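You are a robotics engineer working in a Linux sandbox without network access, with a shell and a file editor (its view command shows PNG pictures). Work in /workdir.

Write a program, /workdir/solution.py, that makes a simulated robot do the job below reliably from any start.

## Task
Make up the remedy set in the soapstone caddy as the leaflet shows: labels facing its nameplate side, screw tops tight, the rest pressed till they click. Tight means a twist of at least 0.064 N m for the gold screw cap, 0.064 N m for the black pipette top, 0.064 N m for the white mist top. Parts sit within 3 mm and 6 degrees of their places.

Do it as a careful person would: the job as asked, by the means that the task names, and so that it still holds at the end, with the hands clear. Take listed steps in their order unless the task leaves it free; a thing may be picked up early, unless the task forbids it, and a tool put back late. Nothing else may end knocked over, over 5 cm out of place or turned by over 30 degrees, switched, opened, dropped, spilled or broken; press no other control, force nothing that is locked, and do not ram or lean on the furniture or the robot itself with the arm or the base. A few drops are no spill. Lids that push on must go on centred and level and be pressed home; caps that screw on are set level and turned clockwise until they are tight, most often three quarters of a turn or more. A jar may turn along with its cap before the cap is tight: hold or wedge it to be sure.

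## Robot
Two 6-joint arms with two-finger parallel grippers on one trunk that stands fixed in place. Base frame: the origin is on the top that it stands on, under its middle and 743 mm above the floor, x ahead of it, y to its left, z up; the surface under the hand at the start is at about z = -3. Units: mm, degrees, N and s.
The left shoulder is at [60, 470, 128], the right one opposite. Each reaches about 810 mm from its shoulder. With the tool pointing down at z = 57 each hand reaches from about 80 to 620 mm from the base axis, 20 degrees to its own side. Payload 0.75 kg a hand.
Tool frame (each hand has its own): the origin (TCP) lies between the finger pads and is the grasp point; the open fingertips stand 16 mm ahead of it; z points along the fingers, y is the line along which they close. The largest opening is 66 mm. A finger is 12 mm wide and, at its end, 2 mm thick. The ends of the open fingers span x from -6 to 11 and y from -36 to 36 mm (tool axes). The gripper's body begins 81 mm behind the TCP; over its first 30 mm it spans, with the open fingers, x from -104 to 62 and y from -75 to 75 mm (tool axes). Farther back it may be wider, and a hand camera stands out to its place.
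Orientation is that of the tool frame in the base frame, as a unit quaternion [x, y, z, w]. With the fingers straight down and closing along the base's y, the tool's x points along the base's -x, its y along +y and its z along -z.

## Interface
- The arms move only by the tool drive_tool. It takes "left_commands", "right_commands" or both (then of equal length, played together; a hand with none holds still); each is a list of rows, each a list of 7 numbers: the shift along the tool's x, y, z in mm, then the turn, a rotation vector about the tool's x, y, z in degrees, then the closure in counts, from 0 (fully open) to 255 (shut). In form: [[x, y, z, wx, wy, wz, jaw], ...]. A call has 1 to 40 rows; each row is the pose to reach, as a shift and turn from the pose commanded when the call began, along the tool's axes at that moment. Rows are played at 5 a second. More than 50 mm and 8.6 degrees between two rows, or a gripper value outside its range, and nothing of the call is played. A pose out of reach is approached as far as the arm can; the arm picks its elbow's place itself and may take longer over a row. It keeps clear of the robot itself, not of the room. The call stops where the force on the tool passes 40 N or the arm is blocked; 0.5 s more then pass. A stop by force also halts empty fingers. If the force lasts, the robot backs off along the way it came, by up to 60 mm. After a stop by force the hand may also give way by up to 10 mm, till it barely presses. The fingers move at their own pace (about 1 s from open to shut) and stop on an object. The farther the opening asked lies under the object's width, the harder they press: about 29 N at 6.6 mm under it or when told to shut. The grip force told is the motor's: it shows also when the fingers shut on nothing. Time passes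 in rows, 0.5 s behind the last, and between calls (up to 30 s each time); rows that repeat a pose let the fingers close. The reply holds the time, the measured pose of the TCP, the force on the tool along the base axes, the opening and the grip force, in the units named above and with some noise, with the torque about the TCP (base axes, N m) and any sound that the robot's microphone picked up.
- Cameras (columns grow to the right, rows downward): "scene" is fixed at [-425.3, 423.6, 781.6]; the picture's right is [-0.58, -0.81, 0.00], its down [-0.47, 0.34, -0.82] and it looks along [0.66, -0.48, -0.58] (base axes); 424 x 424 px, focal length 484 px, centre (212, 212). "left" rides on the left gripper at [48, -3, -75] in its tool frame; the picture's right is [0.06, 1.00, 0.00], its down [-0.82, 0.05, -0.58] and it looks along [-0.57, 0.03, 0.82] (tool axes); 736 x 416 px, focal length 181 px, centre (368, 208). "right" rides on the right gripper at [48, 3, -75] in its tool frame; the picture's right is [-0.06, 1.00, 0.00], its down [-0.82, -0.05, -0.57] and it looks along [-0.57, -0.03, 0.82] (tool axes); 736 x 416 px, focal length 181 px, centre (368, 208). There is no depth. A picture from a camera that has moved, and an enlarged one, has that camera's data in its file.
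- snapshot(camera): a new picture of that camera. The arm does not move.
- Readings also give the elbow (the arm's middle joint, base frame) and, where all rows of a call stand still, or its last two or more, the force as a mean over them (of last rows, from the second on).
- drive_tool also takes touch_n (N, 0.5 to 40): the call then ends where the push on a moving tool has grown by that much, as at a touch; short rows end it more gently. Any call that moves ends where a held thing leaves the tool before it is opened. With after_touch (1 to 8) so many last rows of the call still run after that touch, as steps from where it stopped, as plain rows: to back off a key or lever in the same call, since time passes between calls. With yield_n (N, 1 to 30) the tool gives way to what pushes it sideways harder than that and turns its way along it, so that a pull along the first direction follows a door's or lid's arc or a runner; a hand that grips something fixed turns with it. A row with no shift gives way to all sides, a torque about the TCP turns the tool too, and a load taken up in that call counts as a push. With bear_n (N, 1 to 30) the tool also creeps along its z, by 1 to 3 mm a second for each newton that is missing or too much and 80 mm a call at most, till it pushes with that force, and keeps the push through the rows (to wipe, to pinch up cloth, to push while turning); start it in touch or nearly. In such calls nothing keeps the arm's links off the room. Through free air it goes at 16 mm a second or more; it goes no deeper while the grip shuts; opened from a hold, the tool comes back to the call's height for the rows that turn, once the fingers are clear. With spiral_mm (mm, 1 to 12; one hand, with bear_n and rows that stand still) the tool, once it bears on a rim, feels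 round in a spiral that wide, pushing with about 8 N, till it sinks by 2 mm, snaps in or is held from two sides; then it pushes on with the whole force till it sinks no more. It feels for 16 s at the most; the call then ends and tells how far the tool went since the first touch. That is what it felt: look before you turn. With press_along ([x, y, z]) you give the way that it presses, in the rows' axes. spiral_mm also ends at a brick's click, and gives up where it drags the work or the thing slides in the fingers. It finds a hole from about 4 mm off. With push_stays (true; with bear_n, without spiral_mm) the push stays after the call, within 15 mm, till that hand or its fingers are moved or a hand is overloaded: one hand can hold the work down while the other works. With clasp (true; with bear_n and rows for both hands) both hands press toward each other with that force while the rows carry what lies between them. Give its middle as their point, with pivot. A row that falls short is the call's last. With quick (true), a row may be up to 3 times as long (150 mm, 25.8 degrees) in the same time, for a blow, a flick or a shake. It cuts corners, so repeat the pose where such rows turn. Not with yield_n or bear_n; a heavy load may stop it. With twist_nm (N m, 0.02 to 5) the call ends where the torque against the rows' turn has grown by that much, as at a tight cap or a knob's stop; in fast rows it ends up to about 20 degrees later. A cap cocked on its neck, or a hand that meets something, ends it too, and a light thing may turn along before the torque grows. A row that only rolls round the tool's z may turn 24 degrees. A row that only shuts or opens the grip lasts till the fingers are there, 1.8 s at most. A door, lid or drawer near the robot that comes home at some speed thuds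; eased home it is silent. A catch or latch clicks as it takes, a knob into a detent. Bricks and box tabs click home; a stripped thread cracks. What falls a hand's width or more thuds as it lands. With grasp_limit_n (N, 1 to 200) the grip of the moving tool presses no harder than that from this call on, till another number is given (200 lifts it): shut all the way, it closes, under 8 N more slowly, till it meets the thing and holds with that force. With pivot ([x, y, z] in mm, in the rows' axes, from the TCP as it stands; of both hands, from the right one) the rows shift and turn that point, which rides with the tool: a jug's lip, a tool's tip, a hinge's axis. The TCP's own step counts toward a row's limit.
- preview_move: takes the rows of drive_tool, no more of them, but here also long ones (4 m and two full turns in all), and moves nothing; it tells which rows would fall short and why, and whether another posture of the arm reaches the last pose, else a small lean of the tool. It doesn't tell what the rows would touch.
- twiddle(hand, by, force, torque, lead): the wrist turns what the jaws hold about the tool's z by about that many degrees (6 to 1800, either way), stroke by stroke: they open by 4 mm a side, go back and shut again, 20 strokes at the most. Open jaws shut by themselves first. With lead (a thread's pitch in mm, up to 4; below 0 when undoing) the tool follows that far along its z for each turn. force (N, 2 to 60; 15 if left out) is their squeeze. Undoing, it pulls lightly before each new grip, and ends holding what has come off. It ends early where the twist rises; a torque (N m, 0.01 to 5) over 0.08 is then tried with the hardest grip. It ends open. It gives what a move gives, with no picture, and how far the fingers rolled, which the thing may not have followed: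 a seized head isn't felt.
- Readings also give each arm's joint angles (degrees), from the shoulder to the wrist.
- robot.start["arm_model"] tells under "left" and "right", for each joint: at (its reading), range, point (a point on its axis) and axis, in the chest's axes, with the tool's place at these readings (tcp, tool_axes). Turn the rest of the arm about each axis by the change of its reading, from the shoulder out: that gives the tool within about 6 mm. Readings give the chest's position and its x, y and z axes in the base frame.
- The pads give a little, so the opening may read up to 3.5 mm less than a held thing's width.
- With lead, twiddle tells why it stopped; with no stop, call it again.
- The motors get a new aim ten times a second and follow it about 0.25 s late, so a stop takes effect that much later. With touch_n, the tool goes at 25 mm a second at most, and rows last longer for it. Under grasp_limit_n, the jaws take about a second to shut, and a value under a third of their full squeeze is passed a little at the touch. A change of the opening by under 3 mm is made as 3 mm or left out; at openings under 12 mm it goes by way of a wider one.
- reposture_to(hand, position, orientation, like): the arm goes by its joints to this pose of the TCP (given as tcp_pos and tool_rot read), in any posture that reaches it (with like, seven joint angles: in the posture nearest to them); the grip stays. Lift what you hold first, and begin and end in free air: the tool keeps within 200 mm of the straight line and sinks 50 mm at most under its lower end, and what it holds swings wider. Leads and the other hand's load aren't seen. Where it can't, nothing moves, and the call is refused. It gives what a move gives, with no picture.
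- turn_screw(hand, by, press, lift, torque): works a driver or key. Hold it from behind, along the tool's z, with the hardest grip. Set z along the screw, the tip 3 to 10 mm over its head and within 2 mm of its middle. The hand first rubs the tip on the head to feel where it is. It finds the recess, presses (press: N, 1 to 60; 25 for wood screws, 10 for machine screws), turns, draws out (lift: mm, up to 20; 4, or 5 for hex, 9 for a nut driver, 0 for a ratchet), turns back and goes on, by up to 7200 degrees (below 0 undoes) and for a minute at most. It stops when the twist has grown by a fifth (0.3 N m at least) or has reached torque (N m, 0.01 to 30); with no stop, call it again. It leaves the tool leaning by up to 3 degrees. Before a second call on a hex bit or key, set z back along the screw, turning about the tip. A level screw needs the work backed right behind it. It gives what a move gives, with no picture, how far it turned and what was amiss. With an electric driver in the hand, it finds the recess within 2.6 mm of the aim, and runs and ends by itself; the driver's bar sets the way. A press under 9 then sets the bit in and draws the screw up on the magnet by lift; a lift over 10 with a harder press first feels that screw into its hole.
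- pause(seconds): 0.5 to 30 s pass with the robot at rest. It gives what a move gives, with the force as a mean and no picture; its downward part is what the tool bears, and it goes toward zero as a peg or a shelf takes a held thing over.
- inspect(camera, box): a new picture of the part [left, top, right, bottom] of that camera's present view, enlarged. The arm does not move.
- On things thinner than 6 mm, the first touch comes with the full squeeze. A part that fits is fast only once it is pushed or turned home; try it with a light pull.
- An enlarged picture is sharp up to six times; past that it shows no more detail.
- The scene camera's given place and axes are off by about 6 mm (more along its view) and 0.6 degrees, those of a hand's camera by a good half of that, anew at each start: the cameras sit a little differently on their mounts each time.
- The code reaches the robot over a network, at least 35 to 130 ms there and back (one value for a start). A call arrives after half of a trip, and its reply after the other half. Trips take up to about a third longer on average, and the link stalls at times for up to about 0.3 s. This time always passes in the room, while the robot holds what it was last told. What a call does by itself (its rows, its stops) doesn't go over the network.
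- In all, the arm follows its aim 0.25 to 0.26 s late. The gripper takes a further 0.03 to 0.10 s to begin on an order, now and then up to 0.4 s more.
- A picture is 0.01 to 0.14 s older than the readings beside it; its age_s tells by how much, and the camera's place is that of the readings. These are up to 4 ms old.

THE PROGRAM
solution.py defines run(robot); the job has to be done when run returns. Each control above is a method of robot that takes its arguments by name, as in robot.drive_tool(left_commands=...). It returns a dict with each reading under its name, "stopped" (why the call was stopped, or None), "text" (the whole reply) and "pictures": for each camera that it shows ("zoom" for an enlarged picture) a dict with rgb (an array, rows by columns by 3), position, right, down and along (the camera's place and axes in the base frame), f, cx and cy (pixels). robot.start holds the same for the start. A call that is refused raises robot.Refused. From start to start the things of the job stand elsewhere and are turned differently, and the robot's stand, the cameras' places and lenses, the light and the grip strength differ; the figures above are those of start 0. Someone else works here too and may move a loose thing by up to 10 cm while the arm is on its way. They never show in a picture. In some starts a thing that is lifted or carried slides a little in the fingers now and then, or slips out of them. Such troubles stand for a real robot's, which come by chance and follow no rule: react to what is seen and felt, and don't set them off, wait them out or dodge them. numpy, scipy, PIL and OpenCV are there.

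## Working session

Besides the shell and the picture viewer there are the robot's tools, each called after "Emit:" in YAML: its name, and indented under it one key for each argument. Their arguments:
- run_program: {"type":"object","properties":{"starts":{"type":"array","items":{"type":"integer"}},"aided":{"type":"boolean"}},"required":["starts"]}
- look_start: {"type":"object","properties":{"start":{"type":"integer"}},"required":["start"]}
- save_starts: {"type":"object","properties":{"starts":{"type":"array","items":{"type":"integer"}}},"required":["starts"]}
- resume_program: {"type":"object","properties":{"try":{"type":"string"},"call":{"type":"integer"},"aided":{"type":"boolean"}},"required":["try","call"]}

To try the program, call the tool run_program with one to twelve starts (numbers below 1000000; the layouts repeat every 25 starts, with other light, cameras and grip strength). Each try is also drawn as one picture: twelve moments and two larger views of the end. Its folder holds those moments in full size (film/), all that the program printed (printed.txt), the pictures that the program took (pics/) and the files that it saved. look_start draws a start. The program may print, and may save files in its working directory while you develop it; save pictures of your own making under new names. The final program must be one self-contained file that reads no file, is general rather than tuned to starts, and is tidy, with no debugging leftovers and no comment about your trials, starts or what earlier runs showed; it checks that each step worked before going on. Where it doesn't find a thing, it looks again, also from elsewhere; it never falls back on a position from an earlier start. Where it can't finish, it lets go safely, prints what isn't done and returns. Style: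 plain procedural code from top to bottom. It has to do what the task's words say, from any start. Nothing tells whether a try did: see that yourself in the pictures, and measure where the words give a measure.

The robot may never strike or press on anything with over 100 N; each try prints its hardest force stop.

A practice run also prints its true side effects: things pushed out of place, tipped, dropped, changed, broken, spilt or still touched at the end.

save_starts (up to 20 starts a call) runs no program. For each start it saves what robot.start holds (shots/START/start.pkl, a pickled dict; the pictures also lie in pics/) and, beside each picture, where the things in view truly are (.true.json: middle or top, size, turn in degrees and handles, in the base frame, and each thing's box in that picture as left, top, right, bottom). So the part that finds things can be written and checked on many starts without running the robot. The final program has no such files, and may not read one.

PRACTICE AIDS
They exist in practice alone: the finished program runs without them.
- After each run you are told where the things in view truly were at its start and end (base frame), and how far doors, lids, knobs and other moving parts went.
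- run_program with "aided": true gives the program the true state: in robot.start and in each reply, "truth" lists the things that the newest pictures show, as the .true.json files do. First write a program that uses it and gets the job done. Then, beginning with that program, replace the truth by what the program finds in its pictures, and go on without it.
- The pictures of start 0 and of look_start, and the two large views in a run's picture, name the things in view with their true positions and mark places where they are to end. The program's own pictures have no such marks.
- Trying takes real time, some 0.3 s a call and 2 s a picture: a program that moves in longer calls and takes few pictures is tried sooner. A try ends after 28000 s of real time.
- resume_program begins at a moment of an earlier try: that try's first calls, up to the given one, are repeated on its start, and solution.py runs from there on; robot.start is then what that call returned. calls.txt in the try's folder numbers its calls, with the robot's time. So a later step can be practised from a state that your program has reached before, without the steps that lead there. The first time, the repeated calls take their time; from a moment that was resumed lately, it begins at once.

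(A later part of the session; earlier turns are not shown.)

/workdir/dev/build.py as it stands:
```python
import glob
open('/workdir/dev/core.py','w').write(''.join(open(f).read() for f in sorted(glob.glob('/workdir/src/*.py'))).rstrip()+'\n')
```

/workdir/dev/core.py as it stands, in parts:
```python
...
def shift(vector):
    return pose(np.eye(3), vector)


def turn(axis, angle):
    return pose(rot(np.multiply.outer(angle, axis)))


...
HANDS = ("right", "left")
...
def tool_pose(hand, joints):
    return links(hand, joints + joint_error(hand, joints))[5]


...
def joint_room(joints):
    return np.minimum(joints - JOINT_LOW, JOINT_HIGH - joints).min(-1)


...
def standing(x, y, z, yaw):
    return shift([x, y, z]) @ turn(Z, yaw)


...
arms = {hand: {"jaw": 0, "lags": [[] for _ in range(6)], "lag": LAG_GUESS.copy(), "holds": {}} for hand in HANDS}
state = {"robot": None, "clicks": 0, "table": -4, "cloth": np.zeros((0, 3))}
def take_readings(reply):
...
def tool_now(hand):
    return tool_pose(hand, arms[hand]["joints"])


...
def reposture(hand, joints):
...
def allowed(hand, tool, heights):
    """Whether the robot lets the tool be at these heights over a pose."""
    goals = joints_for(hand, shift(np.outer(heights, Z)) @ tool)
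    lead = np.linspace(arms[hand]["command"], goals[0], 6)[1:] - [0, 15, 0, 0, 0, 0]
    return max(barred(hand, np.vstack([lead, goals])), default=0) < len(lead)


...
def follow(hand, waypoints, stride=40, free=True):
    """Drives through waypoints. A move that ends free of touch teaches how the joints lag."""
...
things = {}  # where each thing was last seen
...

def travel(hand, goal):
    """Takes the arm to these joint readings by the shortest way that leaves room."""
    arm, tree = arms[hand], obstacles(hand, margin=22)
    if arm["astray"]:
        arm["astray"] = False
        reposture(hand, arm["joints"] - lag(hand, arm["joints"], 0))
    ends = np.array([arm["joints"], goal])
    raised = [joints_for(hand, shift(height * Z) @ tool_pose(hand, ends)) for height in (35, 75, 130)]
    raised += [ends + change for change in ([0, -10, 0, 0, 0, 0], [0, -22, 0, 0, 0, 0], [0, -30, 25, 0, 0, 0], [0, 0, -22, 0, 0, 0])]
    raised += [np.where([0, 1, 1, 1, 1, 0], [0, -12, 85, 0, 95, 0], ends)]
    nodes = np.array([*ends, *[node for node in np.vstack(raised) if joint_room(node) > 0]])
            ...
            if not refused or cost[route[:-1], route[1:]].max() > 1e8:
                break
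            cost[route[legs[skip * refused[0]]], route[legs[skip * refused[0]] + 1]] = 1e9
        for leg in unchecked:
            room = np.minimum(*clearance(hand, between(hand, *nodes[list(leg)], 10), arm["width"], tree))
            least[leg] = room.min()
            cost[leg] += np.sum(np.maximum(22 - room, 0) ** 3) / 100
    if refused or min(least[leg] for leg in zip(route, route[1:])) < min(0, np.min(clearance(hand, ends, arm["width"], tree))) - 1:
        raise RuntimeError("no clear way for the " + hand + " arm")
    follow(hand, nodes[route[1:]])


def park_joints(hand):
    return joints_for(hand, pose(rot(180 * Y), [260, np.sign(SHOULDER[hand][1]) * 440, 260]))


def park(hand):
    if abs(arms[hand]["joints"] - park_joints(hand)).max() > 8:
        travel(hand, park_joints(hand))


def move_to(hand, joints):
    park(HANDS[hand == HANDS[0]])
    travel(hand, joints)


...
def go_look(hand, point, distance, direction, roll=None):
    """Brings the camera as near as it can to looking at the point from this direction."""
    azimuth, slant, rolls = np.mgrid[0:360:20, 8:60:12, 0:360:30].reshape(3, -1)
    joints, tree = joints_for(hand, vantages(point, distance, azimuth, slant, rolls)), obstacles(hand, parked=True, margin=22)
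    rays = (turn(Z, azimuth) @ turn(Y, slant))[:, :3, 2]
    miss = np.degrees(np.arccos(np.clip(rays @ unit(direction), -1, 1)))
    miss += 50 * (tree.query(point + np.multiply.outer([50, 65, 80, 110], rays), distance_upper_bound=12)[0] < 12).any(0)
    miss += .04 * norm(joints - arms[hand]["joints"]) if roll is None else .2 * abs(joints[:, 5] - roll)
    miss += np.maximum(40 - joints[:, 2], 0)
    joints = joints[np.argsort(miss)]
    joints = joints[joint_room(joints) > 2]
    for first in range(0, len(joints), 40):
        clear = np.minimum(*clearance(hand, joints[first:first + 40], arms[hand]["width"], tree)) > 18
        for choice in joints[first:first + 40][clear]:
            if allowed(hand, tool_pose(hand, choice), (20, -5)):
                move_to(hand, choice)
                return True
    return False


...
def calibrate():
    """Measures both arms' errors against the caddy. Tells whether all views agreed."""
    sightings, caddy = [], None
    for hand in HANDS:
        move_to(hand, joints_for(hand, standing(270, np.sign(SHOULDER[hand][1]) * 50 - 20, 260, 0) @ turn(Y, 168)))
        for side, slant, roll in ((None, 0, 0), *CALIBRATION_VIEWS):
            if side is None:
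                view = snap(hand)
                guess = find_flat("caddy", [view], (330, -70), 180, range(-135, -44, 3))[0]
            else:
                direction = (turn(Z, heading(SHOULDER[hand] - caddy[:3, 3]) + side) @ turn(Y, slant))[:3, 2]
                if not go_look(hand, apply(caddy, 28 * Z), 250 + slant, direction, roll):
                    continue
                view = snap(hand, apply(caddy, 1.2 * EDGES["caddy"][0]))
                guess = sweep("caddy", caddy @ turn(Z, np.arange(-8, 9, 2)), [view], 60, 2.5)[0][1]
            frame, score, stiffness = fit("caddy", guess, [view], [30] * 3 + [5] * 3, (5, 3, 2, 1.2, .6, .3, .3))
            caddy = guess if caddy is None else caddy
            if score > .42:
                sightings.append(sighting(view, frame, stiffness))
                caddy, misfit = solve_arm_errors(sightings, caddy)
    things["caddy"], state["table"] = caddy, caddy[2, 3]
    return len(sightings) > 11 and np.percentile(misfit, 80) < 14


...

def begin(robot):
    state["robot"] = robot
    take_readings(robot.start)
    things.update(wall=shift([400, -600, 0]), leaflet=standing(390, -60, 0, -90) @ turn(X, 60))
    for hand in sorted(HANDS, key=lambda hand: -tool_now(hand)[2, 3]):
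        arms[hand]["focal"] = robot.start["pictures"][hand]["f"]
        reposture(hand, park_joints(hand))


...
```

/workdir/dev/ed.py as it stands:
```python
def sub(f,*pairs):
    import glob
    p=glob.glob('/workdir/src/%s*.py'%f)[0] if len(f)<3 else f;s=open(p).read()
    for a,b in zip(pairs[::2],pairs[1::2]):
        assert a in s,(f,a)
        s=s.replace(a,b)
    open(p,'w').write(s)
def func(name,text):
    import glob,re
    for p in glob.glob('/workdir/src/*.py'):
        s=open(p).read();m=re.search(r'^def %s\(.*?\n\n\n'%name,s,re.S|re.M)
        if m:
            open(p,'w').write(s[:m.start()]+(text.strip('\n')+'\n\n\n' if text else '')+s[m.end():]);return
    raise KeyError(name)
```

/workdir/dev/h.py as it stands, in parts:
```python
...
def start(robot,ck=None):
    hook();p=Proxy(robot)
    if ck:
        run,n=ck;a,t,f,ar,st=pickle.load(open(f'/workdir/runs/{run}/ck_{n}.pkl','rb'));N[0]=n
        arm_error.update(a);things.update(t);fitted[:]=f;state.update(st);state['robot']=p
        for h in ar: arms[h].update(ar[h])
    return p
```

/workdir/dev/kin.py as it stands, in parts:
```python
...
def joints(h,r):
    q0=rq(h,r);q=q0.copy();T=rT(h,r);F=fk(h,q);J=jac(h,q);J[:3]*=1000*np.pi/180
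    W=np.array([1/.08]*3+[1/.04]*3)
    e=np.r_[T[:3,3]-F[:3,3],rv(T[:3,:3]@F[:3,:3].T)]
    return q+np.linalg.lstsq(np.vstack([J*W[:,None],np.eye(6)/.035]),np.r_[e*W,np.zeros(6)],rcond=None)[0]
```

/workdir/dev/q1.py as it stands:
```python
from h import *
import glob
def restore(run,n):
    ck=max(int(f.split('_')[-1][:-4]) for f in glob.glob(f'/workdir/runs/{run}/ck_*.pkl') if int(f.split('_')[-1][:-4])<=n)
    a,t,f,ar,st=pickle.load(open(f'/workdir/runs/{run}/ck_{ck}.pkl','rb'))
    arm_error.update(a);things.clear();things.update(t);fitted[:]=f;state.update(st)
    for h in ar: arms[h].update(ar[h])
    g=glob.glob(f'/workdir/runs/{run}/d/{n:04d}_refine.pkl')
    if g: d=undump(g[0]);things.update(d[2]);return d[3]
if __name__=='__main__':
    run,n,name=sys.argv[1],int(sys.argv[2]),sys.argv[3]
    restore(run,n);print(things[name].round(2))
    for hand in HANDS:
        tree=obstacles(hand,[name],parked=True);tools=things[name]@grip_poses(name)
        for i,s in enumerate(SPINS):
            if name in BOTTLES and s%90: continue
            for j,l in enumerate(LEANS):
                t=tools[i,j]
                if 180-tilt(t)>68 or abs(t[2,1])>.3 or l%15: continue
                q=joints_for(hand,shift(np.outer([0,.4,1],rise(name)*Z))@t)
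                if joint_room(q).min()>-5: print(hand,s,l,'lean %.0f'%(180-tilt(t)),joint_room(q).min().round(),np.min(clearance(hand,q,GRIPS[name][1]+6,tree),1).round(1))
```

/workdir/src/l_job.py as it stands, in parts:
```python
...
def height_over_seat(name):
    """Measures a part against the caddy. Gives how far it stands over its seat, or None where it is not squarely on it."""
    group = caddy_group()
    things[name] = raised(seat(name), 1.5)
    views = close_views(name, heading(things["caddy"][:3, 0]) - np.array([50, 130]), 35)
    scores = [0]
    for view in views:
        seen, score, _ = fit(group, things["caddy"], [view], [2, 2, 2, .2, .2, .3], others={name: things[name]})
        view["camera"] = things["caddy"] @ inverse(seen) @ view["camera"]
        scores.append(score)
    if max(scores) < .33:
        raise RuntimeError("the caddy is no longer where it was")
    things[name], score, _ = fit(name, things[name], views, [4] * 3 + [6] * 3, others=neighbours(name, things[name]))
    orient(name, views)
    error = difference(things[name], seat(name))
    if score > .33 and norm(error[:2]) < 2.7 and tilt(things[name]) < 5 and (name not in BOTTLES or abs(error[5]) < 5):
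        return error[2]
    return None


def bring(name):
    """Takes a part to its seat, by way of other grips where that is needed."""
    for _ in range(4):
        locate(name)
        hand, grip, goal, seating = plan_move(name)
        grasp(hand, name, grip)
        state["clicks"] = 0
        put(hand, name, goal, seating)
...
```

```bash
cd /workdir; cat src/h_study.py src/i_plan.py src/j_handle.py
```

```text
# ---------------------------------------------------------------- looking closely

SURE = .45  # share of a part's outline that leaves no doubt that it is there


def middle_of(name):
    return apply(things[name], LOOKS[name][1] * Z)


def around(name, frame, margin):
    return (apply(frame, EDGES[name][0][::7])[:, None] + margin * np.r_[np.eye(3), -np.eye(3)]).reshape(-1, 3)


def nearest_hand(point):
    return min(HANDS, key=lambda hand: norm(SHOULDER[hand] - point))


def lightness(name, frame, views, normal, patches, channel):
    """How much lighter one patch of a face is than another, in the view that faces it best; nan where none shows it."""
    best, patches = (.3, np.nan), apply(frame, patches)
    for view in views:
        facing = unit(view["camera"][:3, 3] - patches[0, 0]) @ frame[:3, :3] @ normal
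        if facing > best[0] and unhidden(view, np.vstack(patches), neighbours(name, frame)).mean() > .85:
            light, dark = np.median(channel(sample(view["rgb"], project(view, patches)), -1), -1) + 5
            best = facing, np.log(light / dark)
    return best[1]


def orient(name, views):
    """Tells a bottle's label side and a plain cap's open end. Gives False while the views leave that open."""
    if name in BOTTLES:
        frames, face = things[name] @ turn(Z, np.arange(4) * 90), np.mgrid[-8:9:2, -15.2:-15, 0:1.01:.1].reshape(3, -1).T
        signs = np.array([lightness(name, frame, views, -Y, [face * [1, 1, 12] + 34 * Z, face * [1, 1, .5] + 49.3 * Z], np.min)
                          for frame in frames])
    elif name in ("gold cap", "dust cap", "lid"):
        (bore, _), (radius, _, height) = SHAPES[name][0][0][0], BOUNDS[name][1]
        frames, ring = things[name] @ [np.eye(4), shift(height * Z) @ turn(Y, 180)], turn(Z, np.arange(36) * 10)[:, :3, 0]
        signs = np.array([lightness(name, frame, views, -Z, [ring * (bore + radius) / 2, ring * (bore - 2)], np.max) for frame in frames])
    else:
        return True
    things[name] = frames[np.nan_to_num(signs, nan=.55).argmax()]
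    return np.isnan(signs).sum() < 2 or (signs > .8).any()


def refine(name, views):
    """Fits a part to the views, letting each camera give a little. Gives its score."""
    others = neighbours(name, things[name])
    for scales in ((2.4, 1.2, .8), (.8, .4), (.4, .3)):
        things[name], score, _ = fit(name, things[name], views, [4] * 3 + [6] * 3, scales, others)
        for view in views:
            seen = fit(name, things[name], [view], [.7] * 3 + [.1] * 3, scales[-2:], others)[0]
            view["camera"] = things[name] @ inverse(seen) @ view["camera"]
    return score


def close_views(name, azimuths, margin=22):
    """Pictures of a part from these sides."""
    hand, views = nearest_hand(middle_of(name)), []
    for azimuth in azimuths:
        if go_look(hand, middle_of(name), 185, (turn(Z, azimuth) @ turn(Y, 44))[:3, 2]):
            views.append(snap(hand, around(name, things[name], margin)))
    return views


def study(name):
    """Measures a part from opposite corners. Gives the share of its outline that was found there."""
    frame, views, score = things[name], [], 0
    across = heading(SHOULDER[nearest_hand(middle_of(name))] - middle_of(name)) + 90
    corner = across + (heading(frame[:3, 2 if tilt(frame) > 30 else 0]) - across) % 90 - 45
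    for azimuths in ((corner, corner + 180), (corner + 90, corner + 270)):
        views += close_views(name, azimuths)
        if views:
            things[name] = max(fit(name, frame, views, [5] * 3 + [10] * 3, (2.4, 1.6, .8, .5), neighbours(name, frame))[:2],
                               match(name, middle_of(name), views, 14, .8), key=lambda result: result[1])[0]
            score = refine(name, views)
            if score < .25 or orient(name, views) and score > SURE:
                break
    return score


def views_round(point):
    hand = nearest_hand(point)
    return [snap(hand) for azimuth in (180, 60, 300) if go_look(hand, point, 320, (turn(Z, azimuth) @ turn(Y, 20))[:3, 2])]


def locate(name):
    """Looks for a part where it was last seen, then round that place, then all over the table."""
    point, best = middle_of(name) if name in things else None, (.33, None)
    for search in ("here", "round", "everywhere") if name in things else ("everywhere",):
        if search != "here":
            find_part(name, views_round(point) if search == "round" else overlook("left") + overlook("right"))
        if name in things:
            best = max(best, (study(name), things.pop(name)), key=lambda item: item[0])
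        if best[0] > SURE:
            break
    if best[1] is None:
        raise RuntimeError("the " + name + " is not to be seen")
    things[name] = best[1]


# ---------------------------------------------------------------- choosing grips

# Per part: height of the grip on its axis, its width there, and how far ahead of the TCP it is held.
GRIPS = {**{name: (42, 30, 6) for name in BOTTLES}, "tin": (17, 49.6, 10), "roller": (12.5, 15.2, 12.5), "gold cap": (20, 24.2, 9),
         "pipette": (9, 26, 10), "mist top": (10, 29, 9), "dust cap": (15, 25, 8), "lid": (7, 57, 11.5)}
# Per part: what it goes into or onto, its place there, and the heights above that place at which it has to find an opening.
SEATS = {**{name: ("caddy", (x, 0, 11), (17,)) for name, x in zip(BOTTLES, POCKETS)}, "tin": ("caddy", (92, 0, 28), (6,)),
         "roller": ("blue bottle", 58.7 * Z, (8.3,)), "gold cap": ("blue bottle", 53.5 * Z, (27.5, 13.2)),
         "pipette": ("green bottle", 53.5 * Z, (57.5, 13.2)), "mist top": ("red bottle", 53.5 * Z, (57.5, 13.2)),
         "dust cap": ("mist top", 17.5 * Z, (20.5, 5)), "lid": ("tin", 15.3 * Z, (8.7,))}
SPINS, LEANS = np.arange(0, 360, 15), np.arange(-135, 136, 5)


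def opening(hand, name, tool):
    """How wide to open round a part: amply, where there is room for that."""
    tree, widths = obstacles(hand, [name], parked=True), np.minimum(GRIPS[name][1] + np.array([14, 11, 8, 6]), 66)
    return max(widths, key=lambda width: min(clearance(hand, joints_for(hand, tool), width, tree)[0], 2))


def seat(name):
    """The upright pose in which a part belongs."""
    base, place, entries = SEATS[name]
    return standing(*apply(things[base], place + entries[-1] * Z) - entries[-1] * Z, heading(things["caddy"][:3, 0]))


def grip_poses(name):
    """Tool poses in the part's frame, by spin about its axis and lean from it. A lying bottle may also be held lower."""
    height, _, ahead = GRIPS[name]
    poses = turn(Z, SPINS)[:, None] @ turn(Y, 180 + LEANS) @ shift([-2.5, 0, -ahead])
    heights = (height, height - 10) if name in BOTTLES and tilt(things[name]) > 45 else (height,)
    return np.hstack([shift(height * Z) @ poses for height in heights])


def rise(name):
    """How far a part is lifted straight up to come clear."""
    return 45 - .6 * BOUNDS[name][0, 2]


def awkwardness(hand, tools, name, tree):
    """A price for coming down on a part in each of these tool poses: for leaning, tight joints and tight room."""
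    joints = joints_for(hand, shift(np.outer([0, .4, 1], rise(name) * Z))[:, None, None] @ tools)
    slack, lean = joint_room(joints).min(0), 180 - tilt(tools)
    cost = .15 * lean + .006 * lean ** 2 + 200 * tools[..., 2, 1] ** 2 + 40 / (abs(slack) + 1)
    cost += 2 * np.maximum(40 - joints[..., 2].min(0), 0)
    cost[(slack < 1) | (np.ptp(joints, axis=0).max(-1) > 40) | (lean > 68) | (abs(tools[..., 2, 1]) > .6)] = np.inf
    possible = np.isfinite(cost)
    if possible.any():
        room, floor = np.min(clearance(hand, joints[:, possible], GRIPS[name][1] + 6, tree), 1)
        cost[possible] += np.where((room > -2) & (floor > 0), 120 / (abs(room + 2) + .5), np.inf)
    return cost


def free_spots(name):
    """Places on the bare table with room round them, best those that both arms reach."""
    grid = np.mgrid[110:460:15, -330:331:15, 0:1].reshape(3, -1).T + state["table"] * Z
    points = obstacles("right", [name]).data
    room = cKDTree(points[points[:, 2] < 110, :2]).query(grid[:, :2])[0]
    room = np.minimum(room, norm(abs(grid[:, :2]) - SHOULDER["left"][:2]) - 200)
    worth = np.minimum(room, 70) - .15 * np.maximum(norm(abs(grid) - SHOULDER["right"]) - 540, 0)
    spots = []
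    for k in np.argsort(-worth):
        if len(spots) < 3 and room[k] > 42 and all(norm(grid[k] - spot) > 60 for spot in spots):
            spots.append(grid[k])
    return spots


def prices(name, frame, trees):
    return np.array([awkwardness(hand, frame @ grip_poses(name), name, tree) for hand, tree in zip(HANDS, trees)])


def cheapest(name, taking, leaving, may_turn):
    """Price, turn of the goal, hand, spin and lean (as indices) of the best way to take a part and leave it."""
    unfit = np.where((SPINS % 90 > 0) & (name in BOTTLES), np.inf, 0)[:, None]
    costs = np.array([unfit + taking + np.roll(leaving, -k, 1) for k in range(len(SPINS) if may_turn else 1)])
    return costs.min(), *np.unravel_index(costs.argmin(), costs.shape)


def stopovers(name):
    """Poses on the bare table in which a part can be left for a new grip."""
    start = things[name]
    for spot in free_spots(name):
        if name not in ("roller", "pipette", "mist top"):
            yield shift(spot)
        for yaw in range(90, 271, 45) if tilt(start) > 45 else ():
            laid = turn(Z, yaw) @ turn(Y, 90 - tilt(start)) @ turn(Z, -heading(start[:3, 2])) @ pose(start[:3, :3])
            yield shift(spot + BOUNDS[name][1, 0] * Z) @ laid @ shift(-BOUNDS[name].mean(0))


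def plan_move(name):
    """The hand, grip and goal that bring a part to its seat, or to a place and pose from which that is easier."""
    if name not in BOTTLES:
        things[name] = standing(*things[name][:3, 3], heading(things[name][:3, 2])) @ turn(Y, tilt(things[name]))
    trees = [obstacles(hand, [name], parked=True) for hand in HANDS]
    taking, seating = prices(name, things[name], trees), prices(name, seat(name), trees)
    stops = [(stop, prices(name, stop, trees)) for stop in stopovers(name)]
    while True:
        options = [(*cheapest(name, taking, seating, name not in BOTTLES), seat(name), True)]
        for stop, there in stops:
            price, *choice = cheapest(name, taking, there, tilt(stop) < 45)
            onward = cheapest(name, np.roll(there, -choice[0], 1), seating, name not in BOTTLES)[0]
            options.append((price + min(onward, 400) + 10, *choice, stop, False))
        price, yaw, arm, spin, lean, goal, direct = min(options, key=lambda option: option[0])
        if price == np.inf:
            raise RuntimeError("there is no room to grip the " + name)
        hand, grip = HANDS[arm], grip_poses(name)[spin, lean]
        if allowed(hand, things[name] @ grip, (rise(name) + 8, rise(name) / 2, -4)):
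            return hand, grip, goal @ turn(Z, SPINS[yaw]), direct
        taking[arm, spin, lean] = np.inf


# ---------------------------------------------------------------- taking and placing

def raised(tool, height):
    return shift(height * Z) @ tool


def check_hold(hand, name):
    if not -4.5 < arms[hand]["width"] - GRIPS[name][1] < 3:
        raise RuntimeError("the " + name + " is not rightly between the fingers")


def approach(hand, name, grip, width, tolerance):
    """Comes over a part, checks its place and goes down to this pose on it."""
    arms[hand]["jaw"] = jaw_for(width)
    move_to(hand, joints_for(hand, raised(things[name] @ grip, rise(name))))
    view = snap(hand, around(name, things[name], 10))
    frame, score, _ = fit(name, things[name], [view], [1.5, 1.5, .3, .3, .3, 1], others=neighbours(name, things[name]))
    if score < .25:
        raise RuntimeError("the " + name + " is no longer where it was")
    things[name] = frame
    glide(hand, raised(frame @ grip, 10))
    settle(hand, frame @ grip, 12 * Z, tolerance)


def grasp(hand, name, grip):
    approach(hand, name, grip, opening(hand, name, things[name] @ grip), .8)
    set_jaw(hand, 0)
    place = inverse(tool_now(hand)) @ things.pop(name)
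    arms[hand]["holds"] = {name: shift(-apply(place, GRIPS[name][0] * Z) * Y) @ place}
    arms[hand]["origin"] = tool_now(hand)
    check_hold(hand, name)


def measure_hold(hand, name):
    """Sees how the part lies in the fingers."""
    check_hold(hand, name)
    tool, place = tool_now(hand), arms[hand]["holds"][name]
    view = snap(hand, around(name, tool @ place, 8))
    view["camera"] = camera_mount(hand)
    stayed = fit(name, place, [view], [.3, .3, .3, .3, .6, .3], (.8, .5, .3, .2))
    slid = fit(name, place, [view], [3, .5, 3, 1, 6, 1], (2.4, 1.2, .6, .3, .2))
    place, score, _ = slid if slid[1] > stayed[1] + .06 else stayed
    if score < .2:
        raise RuntimeError("the " + name + " has slid in the fingers")
    arms[hand]["holds"][name] = place
    return place


def release(hand, name):
    things[name] = tool_now(hand) @ arms[hand]["holds"].pop(name)
    set_jaw(hand, opening(hand, name, tool_now(hand)))
    glide(hand, raised(tool_now(hand), rise(name)))


def caddy_group():
    return {name: inverse(things["caddy"]) @ things[name] for name in fitted}


def sight_caddy(hand, tool, point):
    """Moves the hand, turned as this tool is, to where its camera sees the point, and measures the caddy's place anew."""
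    camera, ray = apply(tool, CAMERA_MOUNT[hand][:3, 3]), tool[:3, :3] @ [-.12, 0, 1]
    aside = point - camera - ray * (point[2] - camera[2]) / ray[2]
    joints = joints_for(hand, shift(np.outer([1, .7, .4, 0], aside)) @ tool)
    room = np.minimum(*clearance(hand, joints, arms[hand]["width"], obstacles(hand, parked=True)))
    move_to(hand, joints[np.minimum(np.minimum(room, 4 * joint_room(joints)), 8).argmax()])
    caddy, group, view = things["caddy"], caddy_group(), snap(hand, around("caddy", things["caddy"], 10))
    held = {name: tool_now(hand) @ place for name, place in arms[hand]["holds"].items()}
    frame, score, _ = fit(group, caddy, [view], [3, 3, .5, .1, .1, 1], others=held)
    if score < .33:
        raise RuntimeError("the caddy is no longer where it was")
    things.update({name: frame @ place for name, place in group.items()})
    return frame @ inverse(caddy)


def lower(hand, tool):
    """Goes down gently. Gives how far above the pose the tool has stayed."""
    glide(hand, tool, 4, free=False)
    return tool_now(hand)[2, 3] - tool[2, 3]


def feel_in(hand, tool):
    """Bears lightly on a rim and circles, wider and wider, till the part sinks in."""
    for radius in (0, 1.5, 2.5, 3.5, 5):
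        if radius:
            circle = shift(radius * turn(Z, np.arange(0, 361, 45))[:, :3, 0]) @ tool
            follow(hand, joints_for(hand, circle), free=False)
        if lower(hand, tool) < 2.5:
            return True
    return False


def put(hand, name, goal, seating):
    """Lifts the held part, brings it to its goal and lets go."""
    entries = SEATS[name][2] if seating else ()
    glide(hand, raised(tool_now(hand), rise(name)))
    check_hold(hand, name)
    hover = raised(goal @ inverse(arms[hand]["holds"][name]), max(entries, default=10) + 25)
    if seating:
        goal = sight_caddy(hand, hover, goal[:3, 3]) @ goal
    move_to(hand, joints_for(hand, hover))
    for entry in entries:
        place = measure_hold(hand, name)
        tool = goal @ inverse(place)
        glide(hand, raised(tool, entry + 8))
        settle(hand, raised(tool, entry + 3), apply(place, (entry == entries[0]) * BOUNDS[name][0, 2] * Z), .4)
        if not feel_in(hand, raised(tool, entry - 4.5)):
            raise RuntimeError("the " + name + " does not go into its place")
    lower(hand, raised(goal @ inverse(arms[hand]["holds"][name]), -2))
    release(hand, name)
```

```bash
cd /workdir; cat src/b_shapes.py src/c_vision.py; cat dev/ed.py dev/fake.py
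```

```text
# ---------------------------------------------------------------- the things

def solid(profile, half=(0, 0), centre=(0, 0)):
    """A profile of (radius, height) swept round a rectangle; walls run up outside and down inside."""
    return np.array(profile, float), np.array(half, float), np.array(centre, float)


def slab(low, high, half):
    return solid([(0, low), (.01, low), (.01, high), (0, high)], half)


def cap(radius, height, bore):
    return solid([(bore, 6), (bore, 0), (radius, 0), (radius, height - 1), (radius - 1, height), (0, height)])


def bottle(neck, bore):
    return [solid([(0, 0), (1.2, 0), (2.3, .5), (2.7, 1.5), (2.7, 49.6), (1.8, 51.7), (.01, 52.6), (0, 52.6)], (12.3, 12.3)),
            solid([(neck, 52.6), (neck, 66.4), (neck - .5, 67), (bore, 67), (bore, 52.6)])]


BOTTLES = ("blue bottle", "green bottle", "red bottle")
POCKETS = (-96, -36, 24)
POSTS = ((-70, 12, 60), (0, 13, 62), (70, 10, 22))
SHAPES = {
    "caddy": [slab(2.2, 28, (130, 38)), solid([(30, 28), (29.3, 28), (29.3, 34), (26.8, 34), (26.8, 28), (25, 28)], centre=(92, 0)),
              *[solid([(1, 28), (.01, 28), (.01, 11)], (16.8, 16.8), (x, 0)) for x in POCKETS]],
    "board": [slab(2, 8, (110, 80))],
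    "holder": [slab(2, 8, (110, 80)), *[solid([(r, 8), (r, top), (0, top)], centre=(x, 42)) for x, r, top in POSTS]],
    "leaflet": [solid([(0, -4), (.01, -4), (.01, 0), (0, 0)], (210, 153), (0, 153))],
    "wall": [solid([(.01, -2), (.01, 2), (0, 2)], (200, .1))],
    "tin": [solid([(0, 0), (24.8, 0), (24.8, 22), (24.5, 24), (22.5, 24), (22.5, 18.5), (0, 18.5)])],
    "roller": [solid([(0, 0), (4.6, 0), (5.4, 1.2), (5.4, 8.3), (7.6, 8.3), (7.6, 16.3), (5.6, 19.5), (4.6, 19.5), (3.5, 21.4),
                      (1.8, 22.5), (0, 22.8)])],
    "gold cap": [cap(12.1, 34, 9.4)],
    "pipette": [solid([(0, -44), (1.3, -44), (3.1, -36), (3.1, 6)]), cap(13, 17, 10.2),
                solid([(8, 17), (7.1, 17), (7.1, 36), (5.6, 40.5), (2.5, 42.5), (0, 42.5)])],
    "mist top": [solid([(0, -44), (2, -44), (2, 6)]), cap(14.5, 17.5, 11.7),
                 solid([(10, 17.5), (9.5, 17.5), (9.5, 22.5), (7, 22.5), (7, 37), (6, 38), (0, 38)])],
    "dust cap": [cap(12.5, 26, 10.5)],
    "lid": [cap(28.5, 12, 26)],
    "blue bottle": bottle(8, 5.5), "green bottle": bottle(9, 6.3), "red bottle": bottle(10.5, 6.6)}


def subdivided(points, counts):
    return np.vstack([np.linspace(a, b, int(count), endpoint=False)
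                      for a, b, count in zip(points, points[1:], np.maximum(np.ceil(counts), 1))] + [points[-1:]])


def mesh(profile, half, centre, step):
    """Surface points of a solid, by place on the profile and place round it."""
    angles = np.radians(np.arange(4)[:, None] * 90 + np.linspace(0, 90, 4 if half.any() else 13))
    corners = np.array([(1, 1), (-1, 1), (-1, -1), (1, -1)])[:, None] * half + centre + 0 * angles[..., None]
    ring = np.dstack([corners, np.cos(angles), np.sin(angles)]).reshape(-1, 4)
    ring = ring[norm(ring - np.roll(ring, 1, 0)) > 1e-6]
    ring = np.vstack([ring, ring[:1]])
    ring = subdivided(ring, norm(np.diff(ring[:, :2], axis=0)) / step)[:-1]
    radius, height = subdivided(profile, abs(np.diff(profile[:, 1])) / step).T[..., None, None]
    return np.dstack([ring[:, :2] + radius * ring[:, 2:], height + 0 * ring[:, :1]])


def edge_table(solids):
    """For each edge between facets: its middle, its run and the normals on its two sides."""
    rows = []
    for profile, half, centre in solids:
        here = mesh(profile, half, centre, 1.5 + half.max() / 25)
        beside = np.roll(here, -1, 1)
        normals = unit(np.cross(beside[1:] - here[:-1], here[1:] - beside[:-1]))
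        for a, b, first, second in ((here[1:-1], beside[1:-1], normals[:-1], normals[1:]),
                                    (here[:-1], here[1:], np.roll(normals, 1, 1), normals)):
            rows.append(np.stack([(a + b) / 2, b - a, first, second], 2)[(norm(first - second) > .01) & (norm(b - a) > .1)])
    return np.vstack(rows).transpose(1, 0, 2)


def inside(name, points):
    count, height = 0, points[..., 2]
    for profile, half, centre in SHAPES[name]:
        beyond = abs(points[..., :2] - centre) - half
        radius = norm(np.maximum(beyond, 0)) + np.minimum(beyond.max(-1), 0)
        for (r0, z0), (r1, z1) in zip(profile, profile[1:]):
            if z0 != z1:
                along = (height - z0) / (z1 - z0)
                count = count + np.sign(z1 - z0) * ((along >= 0) & (along < 1) & (radius < r0 + along * (r1 - r0) - .2 * np.sign(z1 - z0)))
    return count > 0


def filled(name):
    """Points all over and all through a thing."""
    grid = np.stack(np.meshgrid(*[np.arange(high - .5, low, -4) for low, high in BOUNDS[name].T]), -1)
    return np.vstack([EDGES[name][0][::3], grid[inside(name, grid)]])


EDGES = {name: edge_table(solids) for name, solids in SHAPES.items()}
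BOUNDS = {name: np.array([edges[0].min(0), edges[0].max(0)]) for name, edges in EDGES.items()}
CLOUDS = {name: filled(name) for name in SHAPES}


# ---------------------------------------------------------------- measuring in pictures

# A finger's outline as its camera sees it: tool x, distance outward from the pad, tool z.
FINGER_OUTLINE = np.array([(10, 3, 17), (10, -1, 17), (-3, -1, 16), (-32, 8, -53), (-34, 14, -57), (-34, 14, -76), (0, 50, -76),
                           (17, 35, -59), (24, 33, -54), (30, 22, -47), (12, 28, -20)])


def project(view, points):
    local = apply(inverse(view["camera"]), points)
    return view["centre"] + view["focal"] * local[..., :2] / np.maximum(local[..., 2:], 1)


def make_view(hand, joints, width, picture):
    """A picture with its camera's true pose and a mask of what the fingers leave open."""
    view = {"source": (hand, joints, width, picture), "rgb": np.float32(picture["rgb"]), "focal": picture["f"],
            "centre": np.array([picture["cx"], picture["cy"]]) - .5, "camera": camera_mount(hand), "slopes": {}}
    view["open"] = np.ones(view["rgb"].shape[:2], np.float32)
    for side in (-1, 1):
        cv2.fillPoly(view["open"], [np.int32(project(view, (FINGER_OUTLINE + width / 2 * Y) * [1, side, 1]))], 0)
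    view["camera"] = tool_pose(hand, joints) @ view["camera"]
    return view


def sample(image, pixels):
    if not pixels.size:
        return np.zeros(pixels.shape[:-1] + image.shape[2:])
    grid = np.float32(pixels).reshape(len(pixels), -1, 2)
    return cv2.remap(image, grid, None, cv2.INTER_LINEAR).reshape(pixels.shape[:-1] + image.shape[2:])


def slope_tensor(rgb, blur):
    """Products of the colour slopes across and down a picture, relative to its local brightness."""
    smooth = cv2.GaussianBlur(rgb, (0, 0), blur)
    across, down = cv2.Sobel(smooth, -1, 1, 0), cv2.Sobel(smooth, -1, 0, 1)
    mean = np.full((1, 3), 1 / 3)
    tensor = cv2.merge([cv2.transform(a * b, mean) for a, b in ((across, across), (across, down), (down, down))])
    light = cv2.blur(cv2.transform(smooth, mean), (int(8 * blur) | 1,) * 2) + 25
    return tensor * ((blur / 8 / light) ** 2)[..., None]


def edge_contrast(tensor, normal):
    """Contrast of edges that run square to this normal."""
    nx, ny = normal[..., 0], normal[..., 1]
    along = tensor[..., 0] * nx * nx + 2 * tensor[..., 1] * nx * ny + tensor[..., 2] * ny * ny
    return np.sqrt(np.maximum(4 * along - 3 * (tensor[..., 0] + tensor[..., 2]), 0))


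def unhidden(view, points, others):
    """Which points the camera sees past the fingers and past these other things."""
    seen = sample(view["open"], project(view, points)) > .99
    rays = unit(view["camera"][:3, 3] - points)
    probes = points[:, None] + rays[:, None] * (.8 + np.arange(24)[:, None] ** 1.5)
    for name, frame in others.items():
        local = apply(inverse(frame), probes[seen])
        blocked = ((local > BOUNDS[name][0]) & (local < BOUNDS[name][1])).all(-1)
        if blocked.any():
            blocked[blocked] = inside(name, local[blocked])
            seen[seen] = ~blocked.any(1)
    return seen


def outline(view, name, frame, others):
    """Middles and runs, in the thing's frame, of the contours and creases that show in a view."""
    middle, run, first, second = EDGES[name]
    sight = apply(inverse(frame), view["camera"][:3, 3]) - middle
    front, back = np.einsum("ij,ij->i", first, sight) > 0, np.einsum("ij,ij->i", second, sight) > 0
    shown = (front != back) | (front & (np.einsum("ij,ij->i", first, second) < .76))
    shown[shown] = unhidden(view, apply(frame, middle[shown]), {**others, name: frame})
    return middle[shown], run[shown]


def edge_matches(view, parts, frame, others, scale):
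    """For each piece of outline: how it moves with the pose, and the picture's edges near it (in scales)."""
    placed = {**others, **{name: frame @ place for name, place in parts.items()}}
    pieces = [(place, *outline(view, name, frame @ place, placed)) for name, place in parts.items()]
    middle = np.vstack([apply(place, middle) for place, middle, _ in pieces])
    run = np.vstack([run @ place[:3, :3].T for place, _, run in pieces])
    if len(middle) < 5:
        return np.zeros((0, 6)), np.zeros((0, 19)), np.zeros((0, 19)), np.zeros(0)
    pixels = project(view, apply(frame, middle))
    along = project(view, apply(frame, middle + run)) - pixels
    normal = unit(along)[:, ::-1] * [-1, 1]
    motion = np.sum((project(view, apply(nudged(frame, .01 * np.eye(6)), middle)) - pixels) * normal, -1).T / .01
    size = np.maximum(scale * norm(motion[:, :3]), 1)
    blur = 2 ** int(np.clip(np.log2(np.median(size) / 1.8), 0, 3))
    if blur not in view["slopes"]:
        view["slopes"][blur] = slope_tensor(view["rgb"], .9 * blur) * view["open"][..., None]
    steps = np.linspace(-3, 3, 21)
    probes = pixels[:, None] + (size[:, None] * steps)[..., None] * normal[:, None]
    contrast = edge_contrast(sample(view["slopes"][blur], probes), normal[:, None])
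    before, peak, after = contrast[:, :-2], contrast[:, 1:-1], contrast[:, 2:]
    offset = steps[1:-1] + .15 * np.clip((after - before) / np.maximum(2 * peak - before - after, 1e-9), -1, 1)
    strength = (peak > before) * (peak >= after) * peak ** 2 / (peak ** 2 + .025 ** 2)
    return motion / size[:, None], offset, strength, np.minimum(norm(along) / norm(motion[:, :3]), norm(run))


def fit(parts, frame, views, spread, scales=(2.4, 1.2, .6, .3, .3), others=None):
    """Draws a thing, or a rigid group, onto the views' edges. Gives its pose, the share of outline found and its stiffness."""
    parts = {parts: np.eye(4)} if isinstance(parts, str) else parts
    prior, pull = frame, np.diag(1 / np.square(spread))
    for scale in scales:
        motion, offset, strength, length = map(
            np.concatenate, zip(*[edge_matches(view, parts, frame, others or {}, scale) for view in views]))
        step, astray = np.zeros(6), difference(frame, prior)
        for width in (1.4, 1.2, 1, .8, .7):
            weight = strength * np.exp(-.5 * ((offset - (motion @ step)[:, None]) / width) ** 2)
            total = weight.sum(1) + 1e-9
            weighted = motion.T * (length / 2 * total / (total + .3))
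            step = np.linalg.solve(weighted @ motion + pull, weighted @ ((weight * offset).sum(1) / total) - pull @ astray)
        frame = nudged(frame, step)
    return frame, length @ weight.max(1, initial=0) / (length.sum() + 10), weighted @ motion


def plan_view(view, point, cell, half):
    """The view redrawn as if it looked straight down, with cells of this size at the point's height."""
    height = view["camera"][2, 3] - point[2]
    flat = {"camera": pose(np.diag([1., 1, -1]), view["camera"][:3, 3]), "focal": height / cell,
            "centre": half + (view["camera"][:2, 3] - point[:2]) / cell}
    grid = (np.indices((2 * half + 1,) * 2)[::-1].transpose(1, 2, 0) - half) * cell
    pixels = project(view, point + grid @ np.eye(2, 3))
    blur = max(.4 * norm(pixels[half, half] - pixels[half + 1, half + 1]) / 1.4, .3)
    flat["rgb"] = sample(cv2.GaussianBlur(view["rgb"], (0, 0), min(blur, 8)), pixels)
    flat["open"] = cv2.erode(np.floor(sample(view["open"], pixels) + .01), np.ones((3, 3)))
    return flat


def sweep(name, guesses, views, reach, cell):
    """Slides each guess over the table; gives the best places with their scores, best first."""
    centre = np.mean([guess[:3, 3] for guess in guesses], 0)
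    span, margin = int(reach / cell), int(1.6 * norm(EDGES[name][0]).max() / cell) + 3
    scores, lengths = np.zeros((len(guesses), 2 * span + 1, 2 * span + 1), np.float32), np.full(len(guesses), 20 / cell)
    for view in views:
        flat = plan_view(view, centre, cell, span + margin)
        normals = np.float32(turn(Z, np.arange(12) * 15 + 90)[:, None, None, :2, 0])
        contrast = edge_contrast(slope_tensor(flat["rgb"], .7), normals) * cv2.erode(flat["open"], np.ones((3, 3)))
        edges = np.array([cv2.GaussianBlur(layer / (layer + .05), (0, 0), .7) for layer in contrast])
        windows = np.lib.stride_tricks.sliding_window_view(edges - .7 * edges.mean(0), scores.shape[1:], (1, 2))
        flat["open"] = np.ones_like(flat["open"])
        for k, guess in enumerate(guesses):
            middle, run = outline(flat, name, guess, {})
            pixels = project(flat, apply(guess, middle))
            along = project(flat, apply(guess, middle + run)) - pixels
            column, row = np.clip(np.int32(pixels + .5) - span, 0, 2 * margin).T
            scores[k] += np.tensordot(np.float32(norm(along)), windows[np.int32(heading(along) / 15 + 12.5) % 12, row, column], 1)
            lengths[k] += norm(along).sum()
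    found = []
    for guess, score, length in zip(guesses, scores, lengths):
        row, column = np.unravel_index(score.argmax(), score.shape)
        found.append((score.max() / length, shift([(column - span) * cell, (row - span) * cell, 0]) @ guess))
    return sorted(found, key=lambda item: -item[0])


def sub(f,*pairs):
    import glob
    p=glob.glob('/workdir/src/%s*.py'%f)[0] if len(f)<3 else f;s=open(p).read()
    for a,b in zip(pairs[::2],pairs[1::2]):
        assert a in s,(f,a)
        s=s.replace(a,b)
    open(p,'w').write(s)
def func(name,text):
    import glob,re
    for p in glob.glob('/workdir/src/*.py'):
        s=open(p).read();m=re.search(r'^def %s\(.*?\n\n\n'%name,s,re.S|re.M)
        if m:
            open(p,'w').write(s[:m.start()]+(text.strip('\n')+'\n\n\n' if text else '')+s[m.end():]);return
    raise KeyError(name)
"""kinematic stand-in with perfect perception: smoke test of planning and control flow"""
from q1 import *
import h,copy
class Refused(Exception): pass
class Fake:
    Refused=Refused
    def __init__(s):
        s.q={k:park_joints(k) for k in HANDS};s.w={k:66 for k in HANDS};s.n=0;s.heard=None;s.tw=.05;s.start=s.reply()
    def ik(s,k,T):
        e=arm_error[k];arm_error[k]=0*e;q=joints_for(k,T);arm_error[k]=e;return q
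    def reply(s):
        r={'stopped':None,'text':'','heard':s.heard};s.heard=None;s.n+=1
        for k in HANDS:
            T=links(k,s.q[k])[5]
            r.update({k+'_joint angles':np.insert(s.q[k]*JOINT_SIGNS[k],2,0),k+'_tool_rot':Rotation.from_matrix(T[:3,:3]).as_quat(),k+'_tcp_pos':T[:3,3],k+'_width':s.w[k],k+'_ft_torque':[0,0,s.tw],k+'_contact_force':[0,0,0],k+'_grip_force':0})
        return r
    def drive_tool(s,**a):
        for k in HANDS:
            if k+'_commands' in a:
                R=np.array(a[k+'_commands']);assert len(R)<=40
                P=nudged(np.eye(4),np.vstack([np.zeros(6),R[:,:6]]));d=difference(P[1:],P[:-1]);assert norm(d[:,:3]).max()<50 and norm(d[:,3:]).max()<8.6,d
                s.q[k]=s.ik(k,links(k,s.q[k])[5]@P[-1]);s.w[k]=66*(1-R[-1,6]/255)
                if R[-1,6]==255 and CUR[0]: s.w[k]=GRIPS[CUR[0]][1]
        return s.reply()
    def preview_move(s,**a): assert len(list(a.values())[0])<=40;return {'text':'every row is in reach'}
    def reposture_to(s,hand,position,orientation,like): s.q[hand]=s.ik(hand,pose(Rotation.from_quat(orientation).as_matrix(),position));return s.reply()
    def inspect(s,camera,box): return {'pictures':{'zoom':dict(rgb=np.zeros((416,736,3),np.uint8),f=400,cx=368,cy=208)}}
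CUR=[None]
def patch():
    c=core;c.lag=lambda hand,j,w:0*j;c.learn_lag=lambda *a:0
    c.fit=lambda parts,frame,*a,**k:(frame,.6,np.eye(6));c.match=lambda n,*a:(things[n],.6);c.orient=lambda *a:True
    ob=c.bear
    def bear(hand,j,F):
        r=state['robot'];r.k=getattr(r,'k',0)+1;r.tw=.4 if r.k%70==0 else .05
        if F>8: r.heard='snap'
        return ob(hand,j,0)
    c.bear=bear;op=c.plan_move
    def pm(n,*a):
        r=op(n,*a);OUT.append('%s%s%d/%d'%(r[0][0],'' if r[3] else '~',180-tilt(things[n]@r[1]),180-tilt(r[2]@r[1])));return r
    c.plan_move=pm
    def pr(*a): OUT.append('\n  !! '+' '.join(map(str,a)));raise KeyboardInterrupt
    c.print=pr
OUT=[]
def play():
    f=Fake();state['robot']=f;OUT.clear();fitted[:]=['caddy']
    for k in HANDS: arms[k].update(command=f.q[k],holds={},astray=False)
    take_readings(f.start)
    for n in SEATS:
        CUR[0]=n;OUT.append('|'+n[:4])
        try:
            if n in things: assert core.install(n)
        except KeyboardInterrupt:
            for k in HANDS: f.q[k]=park_joints(k);arms[k].update(command=f.q[k],holds={})
            take_readings(f.reply())
        things[n]=seat(n);fitted.append(n)
    return ' '.join(OUT)
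if __name__=='__main__':
    patch()
    for run in sys.argv[1:]:
        run=os.path.basename(run);restore(run,min(int(f.split('_')[-1][:-4]) for f in glob.glob(f'/workdir/runs/{run}/ck_*.pkl')))
        seen=set()
        for f in sorted(glob.glob(f'/workdir/runs/{run}/d/*refine.pkl')):
            d=pickle.load(open(f,'rb'));n=d[0][-1]
            if n not in seen: things[n]=d[2][n];seen.add(n)
        print(run,play(),flush=True)
```

```bash
cd /workdir/dev; cp -r ../src /tmp/src_034; cat > /tmp/e1.py <<'EOF'
import sys; sys.path.insert(0,'/workdir/dev')
from ed import *
sub('f_','''def travel(hand, goal):
    """Takes the arm to these joint readings by the shortest way that leaves room."""
''','''def route_to(hand, goal):
    """Waypoints of the shortest way to these joint readings that leaves room, or None where there is no such way."""
''','''        raise RuntimeError("no clear way for the " + hand + " arm")
    follow(hand, nodes[route[1:]])
''','''        return None
    return nodes[route[1:]]


def travel(hand, goal):
    route = route_to(hand, goal)
    if route is None:
        raise RuntimeError("no clear way for the " + hand + " arm")
    follow(hand, route)
''')
sub('g_','''    joints = joints[joint_room(joints) > 2]
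    for first''','''    joints = joints[joint_room(joints) > 2]
    park(HANDS[hand == HANDS[0]])
    for first''','''            if allowed(hand, tool_pose(hand, choice), (20, -5)):
                move_to(hand, choice)
                return True
''','''            route = route_to(hand, choice) if allowed(hand, tool_pose(hand, choice), (20, -5)) else None
            if route is not None:
                follow(hand, route)
                return True
''','''    """Measures both arms' errors against the caddy. Tells whether all views agreed."""''','''    """Measures both arms' errors against the caddy."""''',
'''    return len(sightings) > 11 and np.percentile(misfit, 80) < 14
''','''    if len(sightings) < 12 or np.percentile(misfit, 80) > 14:
        raise RuntimeError("the views of the caddy do not agree")
''','''def begin(robot):
    state["robot"] = robot
    take_readings(robot.start)
    things.update(wall=shift([400, -600, 0]), leaflet=standing(390, -60, 0, -90) @ turn(X, 60))
    for hand in sorted(HANDS, key=lambda hand: -tool_now(hand)[2, 3]):
        arms[hand]["focal"] = robot.start["pictures"][hand]["f"]
        reposture(hand, park_joints(hand))
''','''def get_ready():
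    """Folds both arms to their resting places. Till they are measured, the wall and the leaflet count as standing very near."""
    things.update(wall=shift([400, -600, 0]), leaflet=standing(390, -60, 0, -90) @ turn(X, 60))
    for hand in sorted(HANDS, key=lambda hand: -tool_now(hand)[2, 3]):
        arms[hand]["focal"] = state["robot"].start["pictures"][hand]["f"]
        reposture(hand, park_joints(hand))
''')
func('run','')
EOF
python3 /tmp/e1.py; tail -20 ../src/l_job.py; cat dv.py q1.py | head -80
```

```text
            if not brought:
                bring(name)
                brought, tight, twists = True, False, []
            height = height_over_seat(name)
            if height is None or height > 7:
                brought = False
            elif name in PRESSED and not state["clicks"]:
                press(name)
            elif name in SCREWED and not (tight and height < 1.8):
                tight = screw(name, twists)
            elif height > 2.5:
                brought = False
            else:
                return True
        except (RuntimeError, state["robot"].Refused) as trouble:
            print("With the " + name + ":", trouble)
            upset = True
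    return False


import pickle,sys,time
from core import *
import core,kin
from mont import mont
np.set_printoptions(precision=2,suppress=True,linewidth=200)
NAMES={'soapstone caddy':'caddy','blue square bottle':'blue bottle','green square bottle':'green bottle','red square bottle':'red bottle','open balm tin':'tin','roller ball insert':'roller','gold screw cap':'gold cap','black pipette top':'pipette','white mist top':'mist top','red dust cap':'dust cap','orange tin lid':'lid','bottle board':'board','cap holder':'holder','leaflet':'leaflet'}
def load(s,run='010'):
    st,TT,log=pickle.load(open(f'/workdir/runs/{run}_start{s}/log.pkl','rb'))
    for e in log: e['c']['rgb']=cv2.imdecode(e['c']['rgb'],1);e['kind']=NAMES.get(e['kind'],e['kind'])
    return st,{NAMES.get(n,n):t for n,t in TT.items()},log
def V(e): return make_view(e['h'],kin.joints(e['h'],e['r']),e['r'][e['h']+'_width'],e['c'])
def draw(v,items,mask=False,crop=None,size=300,gain=True):
    im=v['rgb'].copy();k=1;o=np.zeros(2)
    if crop is not None:
        u=project(v,apply(items[0][1],EDGES[items[0][0]][0]));c=(u.max(0)+u.min(0))/2;w=(u.max(0)-u.min(0)).max()*crop;k=size/w;o=c-w/2
        im=cv2.warpAffine(im,np.array([[k,0,-k*o[0]],[0,k,-k*o[1]]]),(size,size),flags=cv2.INTER_CUBIC)
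    if gain: im*=np.clip(120/max(im[im>0].mean() if (im>0).any() else 1,1),1,2.5)
    im=np.uint8(np.clip(im,0,255))[:,:,::-1].copy()
    if mask: im[cv2.morphologyEx(v['open'],cv2.MORPH_GRADIENT,np.ones((2,2)))>0]=(255,0,255)
    for i,(n,T) in enumerate(items):
        m,_=outline(v,n,T,{a:b for a,b in items if a!=n and a not in ("wall",)})
        if len(m):
            for u in (project(v,apply(T,m))-o)*k: cv2.circle(im,tuple(int(round(a*8)) for a in u),6,(255,255,0),-1,cv2.LINE_AA,3)
    return im
def cal(s):
    a,C=pickle.load(open(f'/workdir/runs/010_start{s}/cal.pkl','rb'));arm_error.update(a);return C
def setshape(n,sol): SHAPES[n]=sol;EDGES[n]=edge_table(sol)
def tune(n,mk,p,groups,steps=(1,.5,.25),spread=[5]*6,keys=None):
    def ev(p,keep=False):
        setshape(n,mk(**p));R=[fit(n,g[0],g[1],spread,(.5,.25,.25),g[2] if len(g)>2 else None) for g in groups]
        if keep:
            for g,r in zip(groups,R): g[0]=r[0]
        return np.mean([r[1] for r in R])
    for st in steps:
        ev(p,True);best=ev(p)
        for k in keys or p:
            for d in (st,-st):
                moved=False
                while True:
                    q=dict(p);q[k]=round(q[k]+d,2);v=ev(q)
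                    if v>best+1e-4: best,p,moved=v,q,True
                    else: break
                if moved: break
        print(n,st,round(best,3),p,flush=True)
    ev(p,True);return p
def groups(n):
    g=pickle.load(open(f'/tmp/g_{n}.pkl','rb'))
    for a in g:
        for v in a[2]: v['rgb']=np.float32(v['rgb']);v['open']=np.float32(v['open'])
    return g
def side(n,G,k=3,size=330):
    L=[(abs(unit(v['camera'][:3,3]-g[0][:3,3])@g[0][:3,2]-.3)+norm(v['camera'][:3,3]-g[0][:3,3])/500,v,g[0]) for g in G for v in g[1]]
    L.sort(key=lambda a:a[0]);return [draw(v,[(n,fit(n,T,[v],[.5]*6,(.5,.25))[0])],crop=1.25,size=size) for _,v,T in L[:k]]
from h import *
import glob
def restore(run,n):
    ck=max(int(f.split('_')[-1][:-4]) for f in glob.glob(f'/workdir/runs/{run}/ck_*.pkl') if int(f.split('_')[-1][:-4])<=n)
    a,t,f,ar,st=pickle.load(open(f'/workdir/runs/{run}/ck_{ck}.pkl','rb'))
    arm_error.update(a);things.clear();things.update(t);fitted[:]=f;state.update(st)
    for h in ar: arms[h].update(ar[h])
    g=glob.glob(f'/workdir/runs/{run}/d/{n:04d}_refine.pkl')
    if g: d=undump(g[0]);things.update(d[2]);return d[3]
if __name__=='__main__':
    run,n,name=sys.argv[1],int(sys.argv[2]),sys.argv[3]
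    restore(run,n);print(things[name].round(2))
    for hand in HANDS:
        tree=obstacles(hand,[name],parked=True);tools=things[name]@grip_poses(name)
        for i,s in enumerate(SPINS):
            if name in BOTTLES and s%90: continue
            for j,l in enumerate(LEANS):
                t=tools[i,j]
                if 180-tilt(t)>68 or abs(t[2,1])>.3 or l%15: continue
                q=joints_for(hand,shift(np.outer([0,.4,1],rise(name)*Z))@t)
                if joint_room(q).min()>-5: print(hand,s,l,'lean %.0f'%(180-tilt(t)),joint_room(q).min().round(),np.min(clearance(hand,q,GRIPS[name][1]+6,tree),1).round(1))
```

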